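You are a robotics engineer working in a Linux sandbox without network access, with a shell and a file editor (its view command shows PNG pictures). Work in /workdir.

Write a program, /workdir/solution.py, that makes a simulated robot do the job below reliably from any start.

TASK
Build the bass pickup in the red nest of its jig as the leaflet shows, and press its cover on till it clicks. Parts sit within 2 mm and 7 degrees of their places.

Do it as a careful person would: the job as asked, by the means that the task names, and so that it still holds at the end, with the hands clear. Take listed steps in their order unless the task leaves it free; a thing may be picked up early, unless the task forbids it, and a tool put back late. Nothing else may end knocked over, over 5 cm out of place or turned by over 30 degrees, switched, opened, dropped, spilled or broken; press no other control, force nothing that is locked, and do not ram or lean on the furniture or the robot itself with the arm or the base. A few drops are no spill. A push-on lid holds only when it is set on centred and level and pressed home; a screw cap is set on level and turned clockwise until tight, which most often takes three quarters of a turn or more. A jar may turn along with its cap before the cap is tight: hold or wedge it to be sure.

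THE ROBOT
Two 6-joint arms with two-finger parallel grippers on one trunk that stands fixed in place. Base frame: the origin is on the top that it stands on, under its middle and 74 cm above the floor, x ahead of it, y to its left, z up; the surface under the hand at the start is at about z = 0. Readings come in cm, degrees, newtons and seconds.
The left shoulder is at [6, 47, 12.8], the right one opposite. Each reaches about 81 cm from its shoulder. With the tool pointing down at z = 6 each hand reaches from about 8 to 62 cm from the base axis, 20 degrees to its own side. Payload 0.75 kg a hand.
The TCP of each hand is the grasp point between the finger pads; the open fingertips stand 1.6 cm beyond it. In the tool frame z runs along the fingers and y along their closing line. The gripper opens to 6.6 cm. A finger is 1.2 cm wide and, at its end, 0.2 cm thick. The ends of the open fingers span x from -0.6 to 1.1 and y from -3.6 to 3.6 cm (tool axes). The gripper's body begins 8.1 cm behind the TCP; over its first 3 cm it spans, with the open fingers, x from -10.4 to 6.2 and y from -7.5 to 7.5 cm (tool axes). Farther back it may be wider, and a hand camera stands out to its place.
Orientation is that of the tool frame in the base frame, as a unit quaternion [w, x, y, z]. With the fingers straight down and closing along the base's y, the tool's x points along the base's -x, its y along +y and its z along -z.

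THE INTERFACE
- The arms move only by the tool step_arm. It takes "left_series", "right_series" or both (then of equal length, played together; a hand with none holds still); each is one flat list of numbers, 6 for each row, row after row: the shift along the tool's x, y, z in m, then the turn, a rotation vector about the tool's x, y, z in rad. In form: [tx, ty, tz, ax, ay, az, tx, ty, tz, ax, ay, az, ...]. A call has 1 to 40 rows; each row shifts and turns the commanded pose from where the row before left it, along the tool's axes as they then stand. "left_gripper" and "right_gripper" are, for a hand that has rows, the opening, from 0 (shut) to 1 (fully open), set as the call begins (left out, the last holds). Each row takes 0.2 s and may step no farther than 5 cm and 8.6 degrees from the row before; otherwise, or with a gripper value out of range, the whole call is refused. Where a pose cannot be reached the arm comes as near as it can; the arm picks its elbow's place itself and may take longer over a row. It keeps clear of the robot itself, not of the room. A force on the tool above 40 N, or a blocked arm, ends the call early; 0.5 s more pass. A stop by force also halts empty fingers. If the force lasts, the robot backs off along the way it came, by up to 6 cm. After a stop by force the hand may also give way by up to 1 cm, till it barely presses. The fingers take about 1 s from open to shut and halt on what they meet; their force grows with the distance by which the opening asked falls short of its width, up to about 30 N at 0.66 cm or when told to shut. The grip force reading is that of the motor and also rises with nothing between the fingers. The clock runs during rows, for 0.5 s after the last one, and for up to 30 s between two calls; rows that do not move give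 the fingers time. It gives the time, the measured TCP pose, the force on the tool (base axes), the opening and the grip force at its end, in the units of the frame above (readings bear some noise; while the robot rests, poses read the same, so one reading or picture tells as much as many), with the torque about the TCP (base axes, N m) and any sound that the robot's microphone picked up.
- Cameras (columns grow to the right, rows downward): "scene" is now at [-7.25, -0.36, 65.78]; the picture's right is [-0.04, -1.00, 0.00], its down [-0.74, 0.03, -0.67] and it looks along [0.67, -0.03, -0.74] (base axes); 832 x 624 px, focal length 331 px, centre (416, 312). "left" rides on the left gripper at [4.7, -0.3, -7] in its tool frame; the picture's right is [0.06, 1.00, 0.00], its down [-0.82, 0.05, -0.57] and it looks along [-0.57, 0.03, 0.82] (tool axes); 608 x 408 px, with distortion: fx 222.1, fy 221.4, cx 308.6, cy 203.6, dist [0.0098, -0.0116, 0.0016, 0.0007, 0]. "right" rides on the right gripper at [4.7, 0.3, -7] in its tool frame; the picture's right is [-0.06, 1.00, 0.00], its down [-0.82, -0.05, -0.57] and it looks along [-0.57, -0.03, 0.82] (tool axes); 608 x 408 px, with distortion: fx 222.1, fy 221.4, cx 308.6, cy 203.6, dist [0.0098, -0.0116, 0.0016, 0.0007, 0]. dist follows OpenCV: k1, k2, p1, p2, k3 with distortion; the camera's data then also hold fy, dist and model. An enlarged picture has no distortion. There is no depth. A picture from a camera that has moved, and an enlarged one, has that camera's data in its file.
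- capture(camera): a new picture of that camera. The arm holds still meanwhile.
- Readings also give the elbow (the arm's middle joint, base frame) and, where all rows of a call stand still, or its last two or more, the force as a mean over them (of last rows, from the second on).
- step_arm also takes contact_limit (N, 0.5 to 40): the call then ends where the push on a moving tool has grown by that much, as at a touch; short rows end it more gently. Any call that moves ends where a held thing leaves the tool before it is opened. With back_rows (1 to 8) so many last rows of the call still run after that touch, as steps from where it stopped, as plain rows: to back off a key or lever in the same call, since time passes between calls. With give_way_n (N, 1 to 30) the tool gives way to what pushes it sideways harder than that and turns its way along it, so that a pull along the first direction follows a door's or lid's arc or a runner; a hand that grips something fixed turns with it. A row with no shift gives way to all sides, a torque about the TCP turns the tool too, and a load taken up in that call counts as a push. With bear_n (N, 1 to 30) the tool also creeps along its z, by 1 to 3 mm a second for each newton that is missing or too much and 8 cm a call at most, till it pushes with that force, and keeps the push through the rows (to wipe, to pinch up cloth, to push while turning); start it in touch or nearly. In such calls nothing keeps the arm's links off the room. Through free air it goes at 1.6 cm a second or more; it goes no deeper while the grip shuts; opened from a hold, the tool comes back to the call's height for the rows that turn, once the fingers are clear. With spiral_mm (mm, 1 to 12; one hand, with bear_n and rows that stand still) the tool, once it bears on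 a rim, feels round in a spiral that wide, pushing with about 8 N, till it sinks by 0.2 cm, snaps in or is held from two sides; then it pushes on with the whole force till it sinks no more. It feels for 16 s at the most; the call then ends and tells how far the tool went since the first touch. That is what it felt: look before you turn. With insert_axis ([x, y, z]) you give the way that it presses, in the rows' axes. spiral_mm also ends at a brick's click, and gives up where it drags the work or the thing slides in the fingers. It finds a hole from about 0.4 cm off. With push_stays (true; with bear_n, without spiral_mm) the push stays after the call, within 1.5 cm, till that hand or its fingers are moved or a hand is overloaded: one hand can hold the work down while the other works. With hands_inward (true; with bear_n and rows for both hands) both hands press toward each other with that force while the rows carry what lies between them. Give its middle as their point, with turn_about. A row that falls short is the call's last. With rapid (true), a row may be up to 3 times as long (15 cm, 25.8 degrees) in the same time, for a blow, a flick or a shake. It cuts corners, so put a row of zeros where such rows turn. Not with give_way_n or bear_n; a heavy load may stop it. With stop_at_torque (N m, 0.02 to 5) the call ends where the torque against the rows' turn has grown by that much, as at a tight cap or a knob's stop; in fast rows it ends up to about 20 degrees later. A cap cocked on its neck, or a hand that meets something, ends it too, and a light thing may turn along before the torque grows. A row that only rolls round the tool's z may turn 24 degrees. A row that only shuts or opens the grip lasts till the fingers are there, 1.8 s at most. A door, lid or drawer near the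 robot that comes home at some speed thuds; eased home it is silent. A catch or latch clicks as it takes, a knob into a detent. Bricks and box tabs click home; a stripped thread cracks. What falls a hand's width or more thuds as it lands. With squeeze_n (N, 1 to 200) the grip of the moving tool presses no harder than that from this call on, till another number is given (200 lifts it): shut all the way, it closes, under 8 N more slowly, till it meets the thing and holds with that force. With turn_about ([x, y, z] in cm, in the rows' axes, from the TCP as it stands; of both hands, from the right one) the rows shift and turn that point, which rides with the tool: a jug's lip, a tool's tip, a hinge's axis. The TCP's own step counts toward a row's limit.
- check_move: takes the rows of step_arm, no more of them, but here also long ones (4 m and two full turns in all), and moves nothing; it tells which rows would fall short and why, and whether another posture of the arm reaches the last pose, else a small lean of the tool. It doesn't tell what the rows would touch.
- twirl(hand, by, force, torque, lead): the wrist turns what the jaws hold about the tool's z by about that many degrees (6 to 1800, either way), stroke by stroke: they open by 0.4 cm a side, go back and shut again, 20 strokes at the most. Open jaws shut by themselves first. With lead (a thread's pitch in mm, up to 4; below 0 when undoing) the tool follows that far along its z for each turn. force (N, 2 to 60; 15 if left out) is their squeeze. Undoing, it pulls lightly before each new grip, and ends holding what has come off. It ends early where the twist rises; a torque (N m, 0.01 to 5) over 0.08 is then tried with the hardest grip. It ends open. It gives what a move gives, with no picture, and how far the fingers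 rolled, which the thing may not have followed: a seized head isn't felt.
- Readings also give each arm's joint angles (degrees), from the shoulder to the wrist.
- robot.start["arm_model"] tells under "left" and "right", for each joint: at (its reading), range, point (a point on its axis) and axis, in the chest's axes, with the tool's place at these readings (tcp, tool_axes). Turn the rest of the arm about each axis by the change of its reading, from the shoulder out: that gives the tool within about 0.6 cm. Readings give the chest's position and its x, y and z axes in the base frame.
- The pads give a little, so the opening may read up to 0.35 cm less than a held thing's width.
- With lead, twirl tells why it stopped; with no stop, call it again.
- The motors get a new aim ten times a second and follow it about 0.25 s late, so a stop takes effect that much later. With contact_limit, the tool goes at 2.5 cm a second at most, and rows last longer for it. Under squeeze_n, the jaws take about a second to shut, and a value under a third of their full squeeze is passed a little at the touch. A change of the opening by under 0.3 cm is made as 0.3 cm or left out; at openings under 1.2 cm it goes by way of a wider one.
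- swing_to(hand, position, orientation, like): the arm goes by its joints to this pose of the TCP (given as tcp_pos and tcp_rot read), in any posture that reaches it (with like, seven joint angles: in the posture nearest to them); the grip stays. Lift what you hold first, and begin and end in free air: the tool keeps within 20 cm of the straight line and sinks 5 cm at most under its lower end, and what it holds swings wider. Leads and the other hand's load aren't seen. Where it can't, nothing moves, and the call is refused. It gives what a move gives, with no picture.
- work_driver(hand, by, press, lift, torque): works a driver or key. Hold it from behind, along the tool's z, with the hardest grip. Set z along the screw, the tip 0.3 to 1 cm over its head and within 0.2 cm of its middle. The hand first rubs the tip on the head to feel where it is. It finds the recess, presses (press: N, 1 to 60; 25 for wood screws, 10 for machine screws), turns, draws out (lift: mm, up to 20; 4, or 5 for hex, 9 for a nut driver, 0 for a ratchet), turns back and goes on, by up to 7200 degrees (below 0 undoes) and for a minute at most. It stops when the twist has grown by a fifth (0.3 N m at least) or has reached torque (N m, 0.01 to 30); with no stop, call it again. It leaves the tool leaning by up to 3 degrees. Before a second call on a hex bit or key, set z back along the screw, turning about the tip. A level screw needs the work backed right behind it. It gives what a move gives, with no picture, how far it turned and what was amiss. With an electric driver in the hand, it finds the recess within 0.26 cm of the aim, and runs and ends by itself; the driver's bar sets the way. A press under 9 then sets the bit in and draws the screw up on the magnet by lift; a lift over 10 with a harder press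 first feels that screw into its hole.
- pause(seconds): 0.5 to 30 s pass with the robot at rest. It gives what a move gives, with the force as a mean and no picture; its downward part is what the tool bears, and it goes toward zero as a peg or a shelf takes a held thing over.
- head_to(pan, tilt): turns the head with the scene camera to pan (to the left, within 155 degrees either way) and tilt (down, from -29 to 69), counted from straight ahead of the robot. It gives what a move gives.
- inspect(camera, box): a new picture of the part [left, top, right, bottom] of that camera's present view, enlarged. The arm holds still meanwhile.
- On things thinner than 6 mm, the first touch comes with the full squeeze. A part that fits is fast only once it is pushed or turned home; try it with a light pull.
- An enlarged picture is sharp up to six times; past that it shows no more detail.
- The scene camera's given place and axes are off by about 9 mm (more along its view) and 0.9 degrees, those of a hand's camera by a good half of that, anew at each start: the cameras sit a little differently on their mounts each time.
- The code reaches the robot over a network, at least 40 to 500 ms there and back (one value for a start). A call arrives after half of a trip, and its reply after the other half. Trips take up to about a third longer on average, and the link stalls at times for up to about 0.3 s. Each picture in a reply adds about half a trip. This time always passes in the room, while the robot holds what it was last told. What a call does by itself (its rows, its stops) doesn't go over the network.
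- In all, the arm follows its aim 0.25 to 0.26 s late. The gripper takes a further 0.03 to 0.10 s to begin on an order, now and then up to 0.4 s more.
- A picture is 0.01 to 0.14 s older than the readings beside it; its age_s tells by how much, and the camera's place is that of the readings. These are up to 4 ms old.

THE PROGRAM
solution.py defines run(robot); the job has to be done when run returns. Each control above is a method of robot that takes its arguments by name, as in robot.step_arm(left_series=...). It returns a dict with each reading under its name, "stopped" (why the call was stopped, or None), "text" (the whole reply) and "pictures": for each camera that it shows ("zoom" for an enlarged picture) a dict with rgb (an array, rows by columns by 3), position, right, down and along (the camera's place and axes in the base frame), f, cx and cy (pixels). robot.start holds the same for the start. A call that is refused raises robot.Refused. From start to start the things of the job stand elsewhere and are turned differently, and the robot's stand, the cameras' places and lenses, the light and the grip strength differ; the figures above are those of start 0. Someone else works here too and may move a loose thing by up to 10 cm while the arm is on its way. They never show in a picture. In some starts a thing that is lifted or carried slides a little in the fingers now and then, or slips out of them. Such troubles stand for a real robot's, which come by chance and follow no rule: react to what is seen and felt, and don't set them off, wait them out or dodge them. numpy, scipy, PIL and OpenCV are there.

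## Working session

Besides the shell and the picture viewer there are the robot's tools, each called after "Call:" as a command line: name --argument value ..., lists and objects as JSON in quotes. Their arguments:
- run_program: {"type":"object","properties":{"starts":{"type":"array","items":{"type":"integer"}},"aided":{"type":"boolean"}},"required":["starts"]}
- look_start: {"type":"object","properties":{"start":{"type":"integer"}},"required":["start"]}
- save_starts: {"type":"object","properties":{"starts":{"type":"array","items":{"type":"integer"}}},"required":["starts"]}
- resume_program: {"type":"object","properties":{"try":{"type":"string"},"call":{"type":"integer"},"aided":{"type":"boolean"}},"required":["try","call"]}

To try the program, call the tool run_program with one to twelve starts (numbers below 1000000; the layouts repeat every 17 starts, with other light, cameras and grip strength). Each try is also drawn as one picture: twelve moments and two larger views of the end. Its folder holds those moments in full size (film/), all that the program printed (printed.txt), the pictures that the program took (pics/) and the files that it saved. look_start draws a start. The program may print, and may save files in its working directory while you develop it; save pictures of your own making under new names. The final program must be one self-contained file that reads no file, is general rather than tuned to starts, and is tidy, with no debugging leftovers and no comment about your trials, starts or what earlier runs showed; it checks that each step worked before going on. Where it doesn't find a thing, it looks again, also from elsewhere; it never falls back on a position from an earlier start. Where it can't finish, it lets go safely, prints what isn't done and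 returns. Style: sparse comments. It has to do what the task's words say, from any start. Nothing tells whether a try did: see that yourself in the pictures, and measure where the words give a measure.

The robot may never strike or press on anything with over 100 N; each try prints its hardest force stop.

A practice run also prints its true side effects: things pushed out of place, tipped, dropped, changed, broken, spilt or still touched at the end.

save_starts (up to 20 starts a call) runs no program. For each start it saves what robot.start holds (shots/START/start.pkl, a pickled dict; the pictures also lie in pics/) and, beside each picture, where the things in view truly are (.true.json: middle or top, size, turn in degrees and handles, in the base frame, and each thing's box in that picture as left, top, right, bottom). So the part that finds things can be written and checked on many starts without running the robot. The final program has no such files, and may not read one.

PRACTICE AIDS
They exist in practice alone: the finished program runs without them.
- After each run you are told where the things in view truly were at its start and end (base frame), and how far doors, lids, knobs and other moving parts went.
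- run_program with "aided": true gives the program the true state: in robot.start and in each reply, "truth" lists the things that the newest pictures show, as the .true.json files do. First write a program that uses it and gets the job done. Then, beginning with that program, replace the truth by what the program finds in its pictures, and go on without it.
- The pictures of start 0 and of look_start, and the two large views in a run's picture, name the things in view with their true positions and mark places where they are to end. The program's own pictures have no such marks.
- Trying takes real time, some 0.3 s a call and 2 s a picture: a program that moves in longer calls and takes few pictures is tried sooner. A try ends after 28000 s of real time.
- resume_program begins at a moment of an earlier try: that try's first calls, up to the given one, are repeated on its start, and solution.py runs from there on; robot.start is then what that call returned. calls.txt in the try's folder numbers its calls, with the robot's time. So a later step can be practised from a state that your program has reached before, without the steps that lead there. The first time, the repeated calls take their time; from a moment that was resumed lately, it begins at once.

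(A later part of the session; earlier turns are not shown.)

```bash
cd /workdir && cat src/h_survey.py src/i_plan.py
```

```text
# ---------------------------------------------------------------- the survey of the table

TABLE_X, TABLE_Y = (1.0, 68.0), (-48.0, 54.0)
LEAFLET_LEAN, CLUTTER_HEIGHT = 20 * DEG, 7.2
ON_SIDE, ON_FLANK = about_y(90 * DEG), rot([90 * DEG, 0, 0])


def postures(shape):
    """The ways in which a shape can lie on a level face, as its poses there."""
    turns = [np.eye(3)] + {POLE: [ON_SIDE], SPACER: [ON_FLANK], MAGNET: [ON_FLANK]}.get(shape, [])
    return [pose(UP * (np.abs(R) @ shape.size)[2] / 2 - R[:, 2] * shape.size[2] / 2, R) for R in turns]


def mosaic(tiles):
    """Joins enlarged pictures of one camera."""
    f = np.mean([t["f"] for t in tiles])
    low = np.min([np.array([-t["cx"], -t["cy"]]) * f / t["f"] for t in tiles], 0)
    high = np.max([(np.array(t["rgb"].shape[1::-1]) - [t["cx"], t["cy"]]) * f / t["f"] for t in tiles], 0)
    size = tuple((high - low).astype(int))
    total = np.zeros((*size[::-1], 4), np.float32)
    for t in tiles:
        k = f / t["f"]
        place = np.c_[k * np.eye(2), (k - 1) / 2 - low - k * np.array([t["cx"], t["cy"]])]
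        rows, columns = (np.minimum(np.arange(n), np.arange(n)[::-1]) for n in t["rgb"].shape[:2])
        layer = np.dstack([t["rgb"], np.ones(t["rgb"].shape[:2])]) * np.minimum.outer(rows, columns)[..., None]
        total += cv2.warpAffine(layer.astype(np.float32), place, size)
    return {"rgb": (total[..., :3] / np.maximum(total[..., 3:], 1e-3)).astype(np.uint8), "f": f,
            "cx": -low[0], "cy": -low[1]}


def disc(radius):
    return cv2.getStructuringElement(cv2.MORPH_ELLIPSE, (2 * int(radius) + 1,) * 2)


def peaks(score, least, apart, most):
    score = score.copy()
    for _ in range(most):
        cell = np.unravel_index(score.argmax(), score.shape)
        if score[cell] < least:
            return
        yield cell, score[cell]
        cv2.circle(score, (int(cell[1]), int(cell[0])), int(apart), -1, -1)


class Survey(View):
    """A wide view of the table. Each thing found is struck out of the maps of colours."""

    def __init__(self, picture, camera):
        super().__init__(picture, camera)
        self.scale = self.f / norm(camera[:3, 3] - self.on_level(self.size / 2, 0))
        light = np.log(self.light - 32)
        warmth, level = light[..., 0] - light[..., 2], light.mean(2)
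        middle = self.blot([np.array([[x, y, 0.0] for x in (8, 48) for y in (-30, 40)])])
        warmth -= np.median(warmth[middle])
        level -= np.median(level[middle])
        wood = ((np.abs(warmth) < 0.15) & (np.abs(level) < 0.3)).astype(np.float32)
        window = (int(14 * self.scale),) * 2
        warmth, level = (m - cv2.blur(m * wood, window) / (cv2.blur(wood, window) + 0.02) for m in (warmth, level))
        self.level = level
        self.grey = ramp(-warmth, 0.1, 0.22)
        self.pale = ramp(level, 0.18, 0.36)
        self.red = (warmth > 0.4) & (light[..., 1] - light[..., 2] < 0.45 * (light[..., 0] - light[..., 1]))
        self.marked = (np.abs(warmth) > 0.2) | (level > 0.33)
        self.open = np.ones(self.free.shape, bool)
        self.paper = np.zeros(self.free.shape, bool)

    def strike(self, shape, T):
        hulls = [carry(T, P) for P in shape.hull()]
        self.open &= ~self.blot(hulls, 2)
        self.marked &= ~self.blot(hulls, int(0.5 * self.scale))

    def strike_big(self):
        """Strikes out what is too large to be a part: the leaflets and the robot."""
        table = self.blot([np.array([[x, y, 0.0] for x in TABLE_X for y in TABLE_Y])]) & self.free
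        border = ~cv2.erode(table.astype(np.uint8), disc(3), borderValue=0).astype(bool)
        solid = cv2.morphologyEx(((self.grey > 0.5) & self.open & table).astype(np.uint8), cv2.MORPH_OPEN, disc(self.scale))
        for contour in cv2.findContours(solid, cv2.RETR_EXTERNAL, cv2.CHAIN_APPROX_SIMPLE)[0]:
            region = cv2.fillConvexPoly(np.zeros_like(solid), cv2.convexHull(contour), 1)
            if region.sum() > (8 if border[region > 0].any() else 200) * self.scale ** 2:
                region = cv2.dilate(region, disc(4)) > 0
                self.open &= ~region
                if np.median(self.level[region]) > 0:
                    self.paper |= region
        self.open &= ~border
        self.marked &= ~self.paper

    def strike_long(self):
        """Strikes out pale wood that is too long to be a spacer."""
        pale = cv2.morphologyEx(((self.pale > 0.5) & self.open).astype(np.uint8), cv2.MORPH_OPEN, disc(2))
        for contour in cv2.findContours(pale, cv2.RETR_EXTERNAL, cv2.CHAIN_APPROX_SIMPLE)[0]:
            sides = cv2.minAreaRect(self.on_level(contour[:, 0], 1.0)[:, :2].astype(np.float32))[1]
            if max(sides) > 13:
                region = cv2.drawContours(np.zeros_like(pale), [contour], 0, 1, -1)
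                self.open &= cv2.dilate(region, disc(0.3 * self.scale)) == 0

    def from_above(self, image, z, cell):
        x, y = np.meshgrid(np.arange(*TABLE_X, cell), np.arange(*TABLE_Y, cell), indexing="ij")
        uv = self.project(np.dstack([x, y, np.full(x.shape, z)]))
        return self.sample((image * self.open).astype(np.float32), uv) * self.shows(uv)

    def patches(self, shape, colour, most):
        """Level poses at which a patch of the colour has the shape's plan."""
        cell = float(np.clip(shape.size[1] / 8, 0.125, 0.3))
        above = self.from_above(colour, 0.75 * shape.solids[0][1], cell)
        axis = np.arange(-(count := int(norm(shape.size[:2]) / 2 / cell) + 6), count + 1) * cell
        grid = np.stack(np.meshgrid(axis, axis, indexing="ij"), -1)
        yaws, scores = np.arange(0, np.pi, 5 * DEG), []
        for yaw in yaws:
            d = np.min([outline.distance(grid @ about_z(yaw)[:2, :2]) for outline, _ in shape.solids], 0)
            inside, ring = d < 0, (d > 0.2) & (d < 0.8)
            scores.append(cv2.filter2D(above, -1, inside / inside.sum() - ring / ring.sum()))
        best = np.argmax(scores, 0)
        return [(flat(TABLE_X[0] + i * cell, TABLE_Y[0] + j * cell, 0, yaws[best[i, j]]), score)
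                for (i, j), score in peaks(np.max(scores, 0), 0.3, 0.4 * shape.size[0] / cell, most)]

    def jig(self):
        red = cv2.morphologyEx(self.red.astype(np.uint8), cv2.MORPH_OPEN, disc(1))
        red = cv2.dilate(red, disc(1.5 * self.scale))
        fits = []
        for contour in cv2.findContours(red, cv2.RETR_EXTERNAL, cv2.CHAIN_APPROX_SIMPLE)[0]:
            corners = self.on_level(contour[:, 0], NEST_FLOOR)[:, :2].astype(np.float32)
            (x, y), sides, angle = cv2.minAreaRect(corners)
            if 11 < max(sides) < 17 and 7 < min(sides) < 12:
                guess = flat(x, y, 0, (angle + 90 * (sides[0] < sides[1])) * DEG)
                fits.append(locate(self, [(JIG, HERE)], guess, spread(0.5, 1.0, 1.0, 3)))
        return max(fits, key=lambda fit: fit.score, default=None)

    def parts(self, shape, count, others, least):
        """The best matches of a shape, count at the most."""
        found = []
        if shape is SPACER:
            self.strike_long()
        for guess, colour in self.patches(shape, self.pale if shape in (COVER, SPACER) else self.grey, 4 * count):
            if sum(rank > 1.1 for rank, _ in found) >= count and colour < 0.6:
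                break
            near = neighbours(others, guess, shape.size[0] / 2 + 2)
            fits = [locate(self, [(shape, HERE)], guess @ U, spread(0.3, 0.2, 0.5, 3), near) for U in postures(shape)]
            fit = max(fits, key=lambda fit: fit.merit + 0.06 * (fit is fits[0]))
            if fit.score < 0.72 and colour > 0.6:
                leaning = locate(self, [(shape, HERE)], lifted(guess, 0.4), spread(0.4, 0.3, 6, 4), near)
                fit = leaning if leaning.merit > fit.merit + 0.08 else fit
            if fit.score > least + 0.18 * (shape is SPACER):
                found.append((fit.score + 0.5 * colour, fit))
        fits = [fit for rank, fit in sorted(found, key=lambda item: -item[0])[:count] if rank > least + 0.4]
        for fit in fits:
            self.strike(shape, fit.T)
        return fits

    def pole_spots(self, others):
        """Specks of grey on the wood, and edges on the jig or the rack that are not theirs: pixel, floor, strength."""
        specks = cv2.GaussianBlur(self.from_above(self.grey * ramp(self.level, -0.7, -0.4), 1.5, 0.125), (0, 0), 2.4)
        specks -= 2 * cv2.GaussianBlur(specks, (0, 0), 10)
        for (i, j), strength in peaks(specks, 0.2, 9, 16):
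            yield self.project([TABLE_X[0] + i * 0.125, TABLE_Y[0] + j * 0.125, 1.5]), 0.0, strength
        for shape, T in others:
            if shape in (JIG, RACK):
                strange = self.blot([carry(T, shape.hull()[0])]).astype(np.uint8)
                for other, U in neighbours(others, T, 9):
                    for u, v in self.project(carry(U, other.P[visible(self, other, U)])).astype(int).tolist():
                        cv2.circle(strange, (u, v), int(0.2 * self.scale), 0, -1)
                energy = cv2.GaussianBlur(np.linalg.norm(self.grain(1), axis=2) * strange, (0, 0), 0.5 * self.scale)
                for (v, u), strength in peaks(energy, 0.17, 1.5 * self.scale, 4):
                    yield np.array([u, v]), shape.solids[0][1], min(strength + 0.1, 0.45)

    def poles(self, count, others, least):
        found = []
        for uv, floor, strength in self.pole_spots(others):
            x, y, _ = self.on_level(uv, floor + (1.2 if floor else POLE_HEIGHT))
            near = neighbours(others, flat(x, y), 3)
            guesses = [flat(x, y, floor)]
            if not floor and any(shape is JIG for shape, _ in near):
                guesses.append(flat(*self.on_level(uv, PLATE_TOP + POLE_HEIGHT)[:2], PLATE_TOP))
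            doubt = spread(0.45 if floor else 0.2, 0.06, 1, 1)
            fits = [locate(self, [(POLE, HERE)], T, doubt, near, 2) for T in guesses]
            if max(fit.score for fit in fits) < 0.62:
                fits += lying_poles(self, *self.on_level(uv, floor + 0.8)[:2], floor, 0.3, near)
            fits = [fit for fit in fits if supported(POLE, fit.T, near)]
            if fits:
                fit = max(fits, key=lambda fit: fit.merit - 0.06 * (lean_of(fit.T) > 1))
                found.append((fit.merit + 2 * strength, fit))
        kept = []
        for rank, fit in sorted(found, key=lambda item: -item[0]):
            apart = all(norm(middle_of(POLE, fit.T) - middle_of(POLE, other.T)) > 1.2 for other in kept)
            if rank > 0.2 + 2.4 * least and apart and len(kept) < count:
                kept.append(fit)
                self.strike(POLE, fit.T)
        return kept

    def crowded(self, P):
        """Which points may lie in the leaflets, or in things that have no model."""
        def covered(mask, Q):
            u = np.clip(self.project(Q), 0, self.size - 1).astype(int)
            return mask[u[:, 1], u[:, 0]]

        foot = P * [1, 1, 0]
        behind = foot - np.outer(P[:, 2], [np.tan(LEAFLET_LEAN), 0, 0]) + [0.7, 0, 0]
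        behind[:, 0] = np.minimum(behind[:, 0], TABLE_X[1] - 2)
        low = (P[:, 2] < CLUTTER_HEIGHT) & covered(self.marked, P) & covered(self.marked, foot)
        return low | covered(self.paper, behind)


def lying_poles(view, x, y, floor, doubt, others):
    away = np.arctan2(y - view.camera[1, 3], x - view.camera[0, 3])
    return [locate(view, [(POLE, HERE)], flat(x, y, floor, away + turn * DEG) @ postures(POLE)[1],
                   spread(doubt, 0.06, 1, 12), others, 2) for turn in range(105, 270, 30)]


def middle_of(shape, T):
    return carry(T, UP * shape.size[2] / 2)


def neighbours(placed, T, reach):
    return [(shape, U) for shape, U in placed if shape.distance(carry(inv(U), T[:3, 3])) < reach]


def supported(shape, T, others):
    """Whether a thing at T stands on the table or on one of the others, and in none of them."""
    middle = middle_of(shape, T)
    foot = middle - UP * (np.abs(T[2, :3]) @ shape.size) / 2
    room = [other.distance(carry(inv(U), [middle, foot])) for other, U in others]
    return all(a > 0.2 and b > -0.25 for a, b in room) and min([foot[2]] + [b for _, b in room]) < 0.25


# ---------------------------------------------------------------- planning grasps and paths

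# Grips per shape: turn of the closing line, width, heights of the fingertips and shifts from the middle, with costs.
GRIPS = {
    BASE: [(0, 4.8, {0.27: 0}, {0: 0, 0.8: 0.3, 1.5: 0.6, 2.5: 1.5})],
    MAGNET: [(0, 1.19, {0.42: 0}, {0: 0, 1: 0.4, 2: 1.2})],
    SPACER: [(0, 0.495, {0.42: 0}, {0: 0, 1: 0.2, 2: 0.6, 2.6: 1.2}), (90, 6.0, {0.42: 1.5, 0.2: 1.6}, {0: 0, 0.25: 0.3})],
    COIL: [(0, 2.3, {0.5: 0, 0.88: 0.6}, {0: 0, 1: 0.4, 2: 1.0, 2.8: 1.8})],
    POLE: [(0, 0.95, {1.15: 0, 1.45: 0.5}, {0: 0, 0.2: 0.6})],
    COVER: [(0, 5.3, {1.0: 0, 1.55: 0.5}, {0: 0, 1: 0.3, 2: 0.9, 3: 1.8})]}
LEANS = (0, 8, 16, 25, 35, 55)
SPARES = ((1.0, 0), (0.6, 0.4), (0.35, 1.0))
TURN_OVER = rot([np.pi, 0, 0])
BODY = np.array([[x, y, z] for x in (-3.5, 0, 3.5) for y in np.linspace(-7.5, 7.5, 7) for z in (9.7, 13)]
                + [[x, y, z] for x, low in ((-10.4, 10.5), (-8, 9.7), (-5.5, 9.7), (6.2, 8.5)) for y in (-2.8, 0, 2.8)
                   for z in (low, 13.5)]
                + [[x, y, z] for x in (-3, 3) for y in (-3, 3) for z in (17, 21)])


@functools.cache
def finger_points(opening):
    corners = np.vstack(finger_hulls(opening, (0, 0.3, 0.7, 1.2, 2, 3, 4.2, 5.5))).reshape(-1, 4, 3)
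    return np.vstack([corners[:, a] + t * (corners[:, b] - corners[:, a])
                      for a, b in ((0, 3), (1, 2)) for t in (0, 0.25, 0.5, 0.75, 1)])


@functools.cache
def grasps(shape):
    """Cost, width and pose of the hand in the part's frame, the best first."""
    found = []
    for turn, width, tips, shifts in GRIPS[shape]:
        for (tip, a), (shift, b), lean in itertools.product(tips.items(), shifts.items(), LEANS):
            if lean * DEG < 0.3 + 2 * (shape.solids[-1][1] - tip - 0.25) * (shape is not BASE) or shape is SPACER:
                for x, angle in itertools.product({shift, -shift}, {lean * DEG, -lean * DEG}):
                    G = pose((x - 0.15 * np.sin(angle), 0, tip + 0.5 * abs(np.sin(angle))), about_y(angle))
                    cost = a + b + lean / (25 if shape is POLE else 12) * (1.3 if angle > 0 else 1)
                    found.append((cost, width, flat(0, 0, 0, turn * DEG) @ G))
    return sorted(found, key=lambda grasp: grasp[0])


def likenesses(shape, T):
    """The poses that look the same as T."""
    turns = [flat(0, 0, 0, a) for a in np.linspace(0, 2 * np.pi, 16 if shape is POLE else 2, endpoint=False)]
    if lean_of(T) > 1:
        turns += [U @ pose(UP * shape.size[2], TURN_OVER) for U in turns]
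    return [T @ U for U in turns]


def tightness(room):
    return np.inf if room < -0.04 else 3.0 * np.exp(-room / 0.13)


class Room:
    """What a hand has to keep clear of."""

    def __init__(self, placed, survey, arms):
        self.placed, self.survey = placed, survey
        self.inverses = [inv(T) for _, T in placed]
        self.middles = np.array([T[:3, 3] for _, T in placed])
        self.radii = np.array([norm(shape.size) / 2 + 2.5 for shape, _ in placed])
        self.columns = [((0, 0), 3.0, 99), ((0, 0), 5.5, 2)]
        for arm in arms:
            self.columns += [(arm.chain.shoulder[:2], 6.5, 16), (arm.chain.shoulder[:2], 10.5, 1.5)]

    def gaps(self, P):
        """How far the points are beside and above each solid near them."""
        pairs = [(np.linalg.norm(P[:, :2] - middle, axis=1) - radius, P[:, 2] - top) for middle, radius, top in self.columns]
        off = np.linalg.norm(np.maximum(0, np.maximum(P.min(0) - self.middles, self.middles - P.max(0))), axis=1)
        for k in np.flatnonzero(off < self.radii):
            Q = carry(self.inverses[k], P)
            pairs += [(outline.distance(Q[:, :2]), np.abs(Q[:, 2] - top / 2) - top / 2)
                      for outline, top in self.placed[k][0].solids]
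        return np.hstack(pairs)

    def distance(self, P):
        return self.gaps(P).max(0).min()

    def cost(self, H, opening, drops=(0.0,)):
        """The cost of having the hand at H, or at the best of some heights above it, and that height."""
        fingers, body = carry(H, finger_points(opening)), carry(H, BODY)
        if fingers[:, 2].min() < 0.03:
            return np.inf, 0.0
        beside, above = self.gaps(fingers)
        beside, above = beside[beside < 1], above[beside < 1]
        cost, drop = min((tightness(beside[above + drop < 0.05].min(initial=1)) + 2 * drop, drop) for drop in drops)
        if cost < np.inf:
            cost += tightness((min(self.distance(body), body[:, 2].min()) - 0.5) / 4)
            cost += 20 * self.survey.crowded(np.vstack([fingers, body])).mean() ** 0.5
        return cost, drop

    def passage(self, H, opening, load):
        """The cost of passing through a pose at speed."""
        P = carry(H, np.vstack([*finger_hulls(opening), BODY, load]))
        return 3 * max(0, 1.2 - self.distance(P)) + 20 * self.survey.crowded(P - UP).mean() ** 0.5


class Move:
    """A part's way to an end pose in one grasp G; it is let go of this much (drop) above that."""

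    def __init__(self, cost, arm, G, width, part, start, opening, end, drop):
        self.cost, self.arm, self.G, self.width, self.part = cost, arm, G, width, part
        self.turn, self.opening, self.end, self.drop = inv(part.T) @ start, opening, end, drop


def loose_by(width):
    return min(max(width + 0.5, 1.25), WIDEST)


def cheapest(arm, poses, G, rate, bound):
    """The pose, of some given as (cost, pose), that is best to hold in the grasp G: its cost, itself, and what else
    rate gives besides the cost of the hand's pose."""
    best = (np.inf, None, None)
    poses = [(cost, T, T @ G) for cost, T in poses if cost < bound]
    poses = [(cost + arm.strain(H), T, H) for cost, T, H in poses if H[2, 2] > 0.5 and abs(H[2, 1]) < 0.3]
    for strain, T, H in sorted(poses, key=lambda item: item[0]):
        if strain > min(bound, best[0] - 0.05):
            break
        cost, detail = rate(H)
        if strain + cost < best[0]:
            best = (strain + cost, T, detail)
    return best


def best_move(arms, rooms, ends, most_drop=0.0, bound=12.0):
    """The cheapest way to bring one of some parts, each given with the room round it, to one of the ends."""
    best, drops = None, np.arange(0, most_drop + 0.01, 0.05)
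    shape = next(iter(rooms)).shape
    for (grip, width, G), arm in itertools.product(grasps(shape), arms):
        openings = [(min(max(width + spare, 1.2 - extra / 4), WIDEST), extra) for spare, extra in SPARES]
        put = None
        for part, room in rooms.items():
            def rate(H):
                return min((room.cost(H, opening)[0] + extra, opening) for opening, extra in openings)

            if put is None:
                put = cheapest(arm, ends, G, lambda H: room.cost(H, loose_by(width), drops), bound - grip)
            take = cheapest(arm, [(0, T) for T in likenesses(shape, part.T)], G, rate, bound - grip - put[0])
            if grip + put[0] + take[0] < bound - 0.05:
                bound = grip + put[0] + take[0]
                best = Move(bound, arm, G, width, part, *take[1:], *put[1:])
    return best
```

```bash
cd /workdir && cat src/j_job.py src/dev.py src/dev2.py
```

```text
# ---------------------------------------------------------------- the job

CARRY_HEIGHT = 6.3
COIL_FLOOR = GROOVE_FLOOR + BAR_HEIGHT
FAR_OFF = spread(5, 0.04, 0.5, 30)


class Seat:
    """Where a part belongs: its pose on its carrier, and from how high above that the way is tight."""

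    def __init__(self, shape, carrier, U, entry, most_drop=0.0):
        self.shape, self.carrier, self.ideal, self.entry, self.most_drop = shape, carrier, U, entry, most_drop
        self.found = None

    def place(self):
        """The seat's pose on the jig."""
        return self.ideal if self.carrier is None else self.carrier.found @ self.ideal


def seats():
    """The steps of the leaflet."""
    base = Seat(BASE, None, flat(0, 0, NEST_FLOOR), NEST_TOP - NEST_FLOOR)
    bars = [Seat(shape, base, flat(0, y, GROOVE_FLOOR), BASE_TOP - GROOVE_FLOOR)
            for shape, y in ((MAGNET, 0), (SPACER, SIDE_GROOVE), (SPACER, -SIDE_GROOVE))]
    coils = [Seat(COIL, base, flat(0, ROW * y, COIL_FLOOR), PIN_TOP - COIL_FLOOR, 0.45) for y in SIDES]
    depth = COIL_FLOOR + COIL_HEIGHT - BASE_TOP
    poles = [Seat(POLE, coil, flat(x, 0, BASE_TOP - COIL_FLOOR), depth, 1.2) for coil in coils for x in HOLES]
    return [[base], bars[:1], bars[1:], coils, poles, [Seat(COVER, base, flat(0, 0, FLANGE), 2.25)]]


def corners(shape, T):
    return carry(T, shape.size * np.array(list(itertools.product((-0.5, 0.5), (-0.5, 0.5), (0, 1)))))


def at_height(H, z):
    return lifted(H, max(0, z - H[2, 3]))


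def levelled(T, floor):
    """The nearest pose that lies flat on a level face at this height."""
    k = np.abs(T[2, :3]).argmax()
    axis = T[:3, k] * np.sign(T[2, k])
    R = rot(np.cross(axis, UP)) @ T[:3, :3]
    return pose((*T[:2, 3], floor), R)


class Bench:
    """What the robot knows of the table, and its ways of looking at it."""

    def __init__(self, robot):
        self.robot, self.head = robot, Head()
        self.arms = [Arm(robot, side) for side in ("left", "right")]
        self.steps = seats()
        self.jig = self.rig = self.survey = None
        self.things = []

    def seated(self):
        return [seat for step in self.steps for seat in step if seat.found is not None]

    def placed(self, but=None):
        built = [(seat.shape, self.jig.T @ seat.found) for seat in self.seated()]
        return [(JIG, self.jig.T)] + built + [(thing.shape, thing.T) for thing in self.things if thing is not but]

    def room(self, but=None):
        return Room(self.placed(but), self.survey, self.arms)

    def park(self, arm):
        side = np.sign(arm.chain.shoulder[1])
        H = flat(28 if side > 0 else 22, 50 * side, 22, np.pi)
        if arm.adrift:
            arm.anchor()
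        if norm(arm.hand()[:3, 3] - H[:3, 3]) > 6:
            hub = flat(27, 30 * side, 20, np.pi)
            arm.go(at_height(arm.hand(), 12), *([hub] if side * arm.hand()[1, 3] < 25 else []), H, pace=4.5)

    def measure_fingers(self, arm):
        """Finds where the camera sits on the hand, from the fingers at two openings."""
        T, doubt = HERE, arm.doubt[6:12, 6:12]
        for opening in (WIDEST / 2, WIDEST):
            arm.grip(opening)
            picture = self.robot.inspect(camera=arm.side, box=[194, 130, 424, 284])["pictures"]["zoom"]
            fit = locate(View(picture, arm.mount), [(finger_shape(arm.width), HERE)], T, doubt, tries=6)
            trace("fingers", arm.side, fit.score, gap(fit.T, HERE) * [1, 1, 1, 57, 57, 57])  #DEV
            T, doubt = fit.T, np.linalg.inv(np.linalg.inv(doubt) + fit.info)
        arm.mount, arm.doubt[6:12, 6:12] = inv(T) @ arm.mount, doubt + spread(0.02, 0.02, 0.1, 0.1)

    def overview(self):
        """A sharp picture of the whole table."""
        for arm in self.arms:
            self.park(arm)
        self.robot.head_to(pan=0, tilt=60)
        lens, tiles = self.robot.start["pictures"]["scene"], []
        size = np.array(lens["rgb"].shape[1::-1])
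        for middle in itertools.product((-0.52, -0.05, 0.42), (-0.2, 0.17)):
            box = [np.clip(size / 2 + lens["f"] * (middle + side * np.array([0.297, 0.223])), 0, size) for side in SIDES]
            tiles.append(self.robot.inspect(camera="scene", box=np.ravel(box).astype(int).tolist())["pictures"]["zoom"])
        self.given = camera_pose(tiles[0])
        self.survey = Survey(mosaic(tiles), self.head.camera(self.given))

    def find_jig(self):
        fit = self.survey.jig()
        if fit is None or fit.score < 0.4:
            raise Trouble("the jig is not to be seen")
        self.jig = Thing(JIG, flat(*fit.T[:2, 3], 0, yaw_of(fit.T)), spread(5, 0.02, 0.05, 30))
        self.rig.add(self.head, self.given, self.survey, self.jig, fit)
        self.survey.camera = self.head.camera(self.given)

    def find_parts(self):
        survey, self.things = self.survey, []
        survey.camera = self.head.camera(self.given)
        for shape, T in self.placed():
            survey.strike(shape, T)
        survey.strike_big()
        wanted = [RACK, REST] + [seat.shape for step in self.steps for seat in step if seat.found is None]
        sightings = []
        for shape in (RACK, BASE, COVER, COIL, REST, MAGNET, SPACER, POLE):
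            if count := wanted.count(shape):
                others = self.placed()
                fits = survey.poles(count, others, 0.5) if shape is POLE else survey.parts(shape, count, others, 0.5)
                for fit in fits:
                    self.things.append(self.resting(shape, fit.T, others))
                    sightings.append((self.things[-1], fit))
                trace("found", shape.name, len(fits), "of", count, *[np.r_[fit.T[:3, 3], fit.score] for fit in fits])  #DEV
        for thing, fit in sightings:
            self.rig.add(self.head, self.given, survey, thing, fit)
        survey.camera = self.head.camera(self.given)

    def resting(self, shape, T, others):
        """A thing seen at T, which most likely lies flat on the table or on a fixture."""
        k = np.abs(T[2, :3]).argmax()
        middle = middle_of(shape, T)
        foot = middle[2] - shape.size[k] / 2
        floors = [0] + [other.solids[0][1] for other, U in neighbours(others, T, 0.3) if other in (JIG, RACK)]
        floor = min(floors, key=lambda z: abs(z - foot))
        if abs(T[2, k]) < np.cos(2.5 * DEG) or abs(floor - foot) > 0.4:
            return Thing(shape, T, spread(5, 0.3, 4, 30))
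        R = rot(np.cross(T[:3, k] * np.sign(T[2, k]), UP)) @ T[:3, :3]
        T = pose(np.r_[middle[:2], floor + shape.size[k] / 2] - R[:, 2] * shape.size[2] / 2, R)
        return Thing(shape, T, spread(5, 0.04, 0.7, 1 if shape is POLE and k == 2 else 30))

    def sight(self, arm, thing, view=None, others=(), least=0.5):
        """Measures a thing with a hand's camera, and gives its pose as it is from the arm's present posture."""
        doubt = self.rig.doubt(arm, arm.q, thing)
        if view is None:
            off = np.sqrt(np.linalg.eigvalsh(doubt[:3, :3])[-1]) / norm(thing.T[:3, 3] - arm.camera(arm.q)[:3, 3])
            view = arm.look(corners(thing.shape, thing.T), 15 + 2.5 * off * arm.lens["f"])
        near = [(shape, U) for shape, U in neighbours(self.placed(thing), thing.T, thing.shape.size[0] / 2 + 2)
                if U is not thing.T]
        fit = locate(view, [(thing.shape, HERE)], thing.T, doubt, near + list(others))
        trace(" sight", thing.shape.name, fit.score, fit.count, fit.surprise, gap(fit.T, thing.T) * [10, 10, 10, 57, 57, 57])  #DEV
        note("fit", shape=thing.shape.name, T=fit.T, prior=thing.T, doubt=doubt, camera=view.camera, others=[(s.name, U) for s, U in near + list(others)], score=fit.score)  #DEV
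        if fit.score < least:
            return None
        T = self.rig.add(arm, arm.q, view, thing, fit)
        view.camera = arm.camera(arm.q)
        return T

    def calibrate(self, arm):
        """Looks at the jig from several postures, which tells the errors of the arm's readings."""
        out = self.jig.T[:3, 3] - arm.chain.shoulder
        azimuth, reach, seen = np.arctan2(out[1], out[0]), np.hypot(*out[:2]), 0
        for turn, height, lean in ((0, 13, 0), (55, 10, 0), (0, 8, -20), (-55, 10, 0), (-20, 7, 12), (20, 7, 0)):
            H = flat(*self.jig.T[:2, 3], height, azimuth + np.pi + turn * DEG) @ pose(R=about_y(-lean * DEG))
            H[:2, 3] += H[:2, 0] * height * np.tan((14 - lean) * DEG) - unit(out[:2]) * max(0, reach - 58)
            arm.go(at_height(arm.hand(), height), H, pace=4.5)
            seen += self.sight(arm, self.jig) is not None
        trace("errors", arm.side, arm.errors * np.r_[[57] * 6, 1, 1, 1, 57, 57, 57, 1, 1, 1])  #DEV
        if seen < 3:
            raise Trouble(f"the {arm.side} hand's camera does not show the jig")

    def prepare(self):
        for arm in self.arms:
            self.park(arm)
            self.measure_fingers(arm)
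        self.rig = Rig([self.head, *self.arms])
        self.overview()
        self.find_jig()
        for arm in self.arms:
            self.calibrate(arm)
            self.park(arm)
        self.find_parts()

    def travel(self, arm, goal, load=np.zeros((0, 3)), opening=None, but=None):
        """Takes a hand over the things to a pose above them, as low as the way is clear."""
        for other in self.arms:
            if other is not arm:
                self.park(other)
        room, start, options = self.room(but), arm.hand(), []
        for height, via_hub in itertools.product((CARRY_HEIGHT, 9.5, 13), (False, True)):
            goals = [at_height(start, height), at_height(goal, height), goal]
            if via_hub:
                goals[1:1] = [pose((27, 0.35 * arm.chain.shoulder[1], height), H[:3, :3]) for H in (start, goal)]
            cost = 0.1 * height + 0.5 * via_hub
            if cost < min([c for c, _ in options], default=np.inf):
                path = arm.route(goals[:-1])[len(arm.route(goals[:1])) - 1:]
                options.append((cost + max(room.passage(arm.hand(q), arm.width, load) for q in path), goals))
        cost, goals = min(options, key=lambda option: option[0])
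        trace(" travel", cost, len(goals), goals[0][2, 3], level=2)  #DEV
        arm.go(*goals, pace=2.5 if len(load) else 4.0, opening=opening)


class Job(Bench):
    """Picks the parts up and puts them in their seats."""

    def take(self, move):
        """Picks a part up, and gives its pose in the hand."""
        arm, part, G = move.arm, move.part, move.turn @ move.G
        self.travel(arm, at_height(part.T @ G, part.T[2, 3] + 5.5), opening=move.opening)
        T = self.sight(arm, part)
        if T is not None:
            tops = [corners(shape, U)[:, 2].max() for shape, U in [(part.shape, T)] + neighbours(self.placed(part), T @ G, 1.5)]
            rise = max(tops) + 0.5 - carry(T @ G, finger_points(move.opening))[:, 2].min()
            arm.go(lifted(T @ G, rise))
            T = self.sight(arm, part)
        if T is None:
            raise Trouble(f"the {part.shape.name} is not where it was")
        arm.trim(lifted(T @ G, rise), CLOSE * [1, 1, 3, 1, 1, 1])
        left = arm.sink(T @ G, stride=0.7)
        arm.trim(T @ G, limits(0.06, 0.04, 1.0, 1.0), tries=4)
        trace(" at grasp", left, gap(arm.hand(), T @ G) * [10, 10, 10, 57, 57, 57])  #DEV
        if abs((arm.hand() @ inv(G))[2, 3] - T[2, 3]) > 0.15:
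            raise Trouble(f"the fingers do not get down beside the {part.shape.name}")
        held = inv(arm.hand()) @ T @ move.turn
        arm.grip(0, 15)
        trace(" gripped", arm.width, arm.reply[arm.side + "_grasp_force"], gap(arm.hand(), T @ G) * [10, 10, 10, 57, 57, 57])  #DEV
        self.things.remove(part)
        if not move.width - 0.4 < arm.width < move.width + 0.2:
            raise Trouble(f"the {part.shape.name} is not in the fingers")
        ideal = inv(move.G)
        off = gap(held, ideal) * [1, 0, 1, 0, 1, 0]
        arm.go(lifted(arm.hand(), 1.0))
        return nudge(ideal, off)

    def in_hand(self, arm, shape, held, view):
        """Measures how a part sits in the fingers."""
        R = both(arm.hand())
        for doubt in (np.array([0.06, 0.02, 0.03, 0.3, 1.0, 0.3]), np.array([0.4, 0.04, 0.3, 1.0, 6.0, 1.0])):
            doubt = R @ np.diag(doubt * [1, 1, 1, DEG, DEG, DEG]) ** 2 @ R.T
            fit = locate(view, [(shape, HERE)], arm.hand() @ held, doubt)
            trace(" in hand", fit.score, fit.count, fit.surprise, gap(inv(arm.hand()) @ fit.T, held) * [10, 10, 10, 57, 57, 57])  #DEV
            note("fit", shape=shape.name, T=fit.T, prior=arm.hand() @ held, doubt=doubt, camera=view.camera, others=[], score=fit.score)  #DEV
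            if fit.score > 0.5 and fit.surprise < 25:
                return inv(arm.hand()) @ fit.T
        raise Trouble(f"the {shape.name} is no longer in the fingers")

    def measure(self, view, J, seat, doubt, others=()):
        """Fits a part that is in or near its seat, given the jig's pose."""
        rest = [(other.shape, J @ other.found) for other in self.seated() if other is not seat]
        prior = J @ (seat.place() if seat.found is None else seat.found)
        fit = locate(view, [(seat.shape, HERE)], prior, doubt, [(JIG, J), *rest, *others])
        trace(" measure", seat.shape.name, fit.score, fit.count, fit.surprise, gap(inv(J) @ fit.T, seat.place()) * [10, 10, 10, 57, 57, 57])  #DEV
        note("fit", shape=seat.shape.name, T=fit.T, prior=prior, doubt=doubt, camera=view.camera, others=[(s.name, U) for s, U in [(JIG, J), *rest, *others]], score=fit.score)  #DEV
        return fit

    def line_up(self, arm, seat, held):
        """Looks at a held part over its seat, and gives the seat's pose and the part's pose in the hand."""
        view = arm.look(np.vstack([corners(BASE, self.jig.T @ flat(0, 0, NEST_FLOOR)), corners(seat.shape, arm.hand() @ held)]))
        held = self.in_hand(arm, seat.shape, held, view)
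        J = self.sight(arm, self.jig, view, [(seat.shape, arm.hand() @ held)], 0.4)
        if J is None:
            raise Trouble("the jig is hidden")
        if seat.carrier is not None:
            fit = self.measure(view, J, seat.carrier, spread(0.04, 0.01, 0.1, 0.4), [(seat.shape, arm.hand() @ held)])
            if fit.score > 0.4:
                self.shift(seat.carrier, inv(J) @ fit.T)
        return J @ seat.place(), held

    def shift(self, seat, U):
        """Notes a seated part's new pose on the jig, which what it carries shares."""
        change = U @ inv(seat.found)
        for other in self.seated():
            link = other
            while link not in (seat, None):
                link = link.carrier
            if link is seat:
                other.found = change @ other.found

    def insert(self, move, seat, held):
        arm, shape = move.arm, seat.shape
        turn = inv(self.jig.T @ seat.place()) @ move.end
        turn = flat(0, 0, 0, yaw_of(turn) if shape is POLE else np.pi * round(yaw_of(turn) / np.pi))
        tolerance = limits(0.025, 0.1, 0.8 if shape is POLE else 0.4, 8 if shape is POLE else 0.25)
        self.travel(arm, lifted(self.jig.T @ seat.place() @ turn, seat.entry + 1.2) @ inv(held), corners(shape, held))
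        T, held = self.line_up(arm, seat, held)
        for attempt in range(4):
            arm.go(lifted(T @ turn, seat.entry + 0.3) @ inv(held))
            T, held = self.line_up(arm, seat, held)
            arm.trim(lifted(T @ turn, seat.entry + 0.22), tolerance, held)
            left = arm.sink(lifted(T @ turn, move.drop), held)
            trace(" sunk", shape.name, left, gap(arm.hand() @ held, T @ turn) * [10, 10, 10, 57, 57, 57])  #DEV
            if left + move.drop < seat.entry - 0.2 and left < (0.6 if shape is COVER else 0.15):
                break
        else:
            raise Trouble(f"the {shape.name} does not go in")
        self.let_go(arm, move.width)
        view = arm.look(corners(JIG, self.jig.T), 0)
        J = self.sight(arm, self.jig, view, [(shape, T)], 0.4)
        fit = self.measure(view, J, seat, spread(0.1, 0.2, 2, 1))
        seat.found = inv(J) @ fit.T

    def let_go(self, arm, width):
        arm.grip(loose_by(width))
        arm.go(lifted(arm.hand(), 0.6), lifted(arm.hand(), 3.5), pace=1.0)

    def set_down(self, move, held):
        arm, shape = move.arm, move.part.shape
        self.travel(arm, lifted(move.end, 2.5) @ inv(held), corners(shape, held))
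        held = self.in_hand(arm, shape, held, arm.look(corners(shape, arm.hand() @ held)))
        arm.go(lifted(move.end, 0.7) @ inv(held))
        left = arm.sink(lifted(move.end, -0.25), held)
        trace(" set down", left - 0.25)  #DEV
        T = arm.hand() @ held
        self.let_go(arm, move.width)
        self.things.append(Thing(shape, flat(*T[:2, 3], 0, yaw_of(T)), spread(0.2, 0.04, 0.7, 2)))

    def seat_move(self, parts, seat, bound=12.0):
        ends = [(0, T) for T in likenesses(seat.shape, self.jig.T @ seat.place())]
        return best_move(self.arms, {part: self.room(part) for part in parts}, ends, seat.most_drop, bound)

    def relay_move(self, part, seat):
        """A move to a free spot of the table, from where the part is easier to bring to its seat."""
        room, shape = self.room(part), part.shape
        rim = np.vstack([circle(r).samples(0.8)[0] for r in (0.5, shape.size[0] / 2 + 0.5)])
        spots = []
        for x, y in itertools.product(np.arange(14, 42, 2.0), np.arange(-20, 28, 2.0)):
            P = np.c_[rim + [x, y], np.full(len(rim), 3.0)]
            far = max(norm(arm.chain.shoulder[:2] - [x, y]) for arm in self.arms)
            if np.hypot(x, y) > 18 and not self.survey.crowded(P * [1, 1, 0.1]).any():
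                free = min(other.distance(carry(inv(U), P * [1, 1, 0.05])).min() for other, U in room.placed)
                if free > 0.5:
                    spots.append((2 * np.exp(-free / 1.2) + max(0, far - 52) / 4, x, y))
        ends = []
        for cost, x, y in sorted(spots)[:4]:
            for yaw in np.arange(0, np.pi, np.pi if shape is POLE else np.pi / 6):
                onward = self.seat_move([Thing(shape, flat(x, y, 0, yaw), None)], seat, 8) if seat else None
                if onward or not seat:
                    ends += [(cost + (onward.cost if seat else 0), T) for T in likenesses(shape, flat(x, y, 0, yaw))]
        return best_move(self.arms, {part: room}, ends, 0, 25)

    def fill(self, step):
        """Fills one seat of a step, or brings a part nearer to that."""
        parts = [part for part in self.things if part.shape is step[0].shape]
        if not parts:
            raise Trouble(f"no {step[0].shape.name} is to be seen")
        seat = next(seat for seat in step if seat.found is None)
        move = self.seat_move(parts, seat)
        if move is not None:
            trace("MOVE", seat.shape.name, move.arm.side, move.cost, move.part.T[:3, 3], "G", gap(move.G, HERE) * [1, 1, 1, 57, 57, 57], move.opening, move.drop)  #DEV
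            self.insert(move, seat, self.take(move))
            return
        moves = [move for move in (self.relay_move(part, seat) for part in parts[:1]) if move]
        if not moves:
            raise Trouble(f"no way to get at the {seat.shape.name}")
        move = moves[0]
        trace("RELAY", seat.shape.name, move.arm.side, move.cost, move.part.T[:3, 3], move.end[:2, 3], "G", gap(move.G, HERE) * [1, 1, 1, 57, 57, 57], move.opening)  #DEV
        self.set_down(move, self.take(move))


def run(robot):
    job = Job(robot)
    job.prepare()
    for step in job.steps:
        while any(seat.found is None for seat in step):
            job.fill(step)
import pickle as _pickle, cv2 as _cv2
class Logged:
    """Development wrapper: records every call and picture."""
    def __init__(s, robot):
        s._r = robot; s.start = robot.start; s.Refused = robot.Refused; s.log = []; s.n = 0; s.tag = ''
        s._f = open('log.pkl', 'wb'); s._put('start', {}, robot.start)
    def _put(s, name, k, r):
        q = {a: b for a, b in r.items() if a != 'pictures'}; q['pictures'] = {}
        for c, p in r.get('pictures', {}).items():
            q['pictures'][c] = {a: b for a, b in p.items() if a != 'rgb'}
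            q['pictures'][c]['file'] = f'p{s.n:04d}_{c}.jpg'
            _cv2.imwrite(f'p{s.n:04d}_{c}.jpg', p['rgb'][:, :, ::-1], [1, 97, _cv2.IMWRITE_JPEG_SAMPLING_FACTOR, _cv2.IMWRITE_JPEG_SAMPLING_FACTOR_444])
            p['n'] = s.n
        _pickle.dump((s.n, name, k, q, s.tag), s._f); s._f.flush(); s.n += 1
    def note(s, name, data):
        _pickle.dump((s.n, 'note', name, data, s.tag), s._f); s._f.flush()
    def __getattr__(s, name):
        def call(**k):
            r = getattr(s._r, name)(**k); s._put(name, k, r); return r
        return call

LOUD = 1
_R = None
def trace(*a, level=1):
    s = ' '.join(np.array2string(np.asarray(x, float), precision=2, suppress_small=True, separator=' ') if isinstance(x, np.ndarray)
                 else f'{x:.2f}' if isinstance(x, float) else str(x) for x in a)
    if _R is not None:
        with open('trace.txt', 'a') as f: f.write(f'{_R.n:4d} {s}\n')
    if level < LOUD: print(s)
def note(name, **data):
    if _R is not None: _R.note(name, data)
_run = run
def run(robot):
    global _R
    import time, traceback
    _R = Logged(robot); t0 = time.time()
    try: _run(_R)
    except Exception:
        trace(traceback.format_exc()); print(traceback.format_exc()[-600:])
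    print(f'calls {_R.n} real {time.time()-t0:.0f}s cpu {time.process_time():.0f}s')
```

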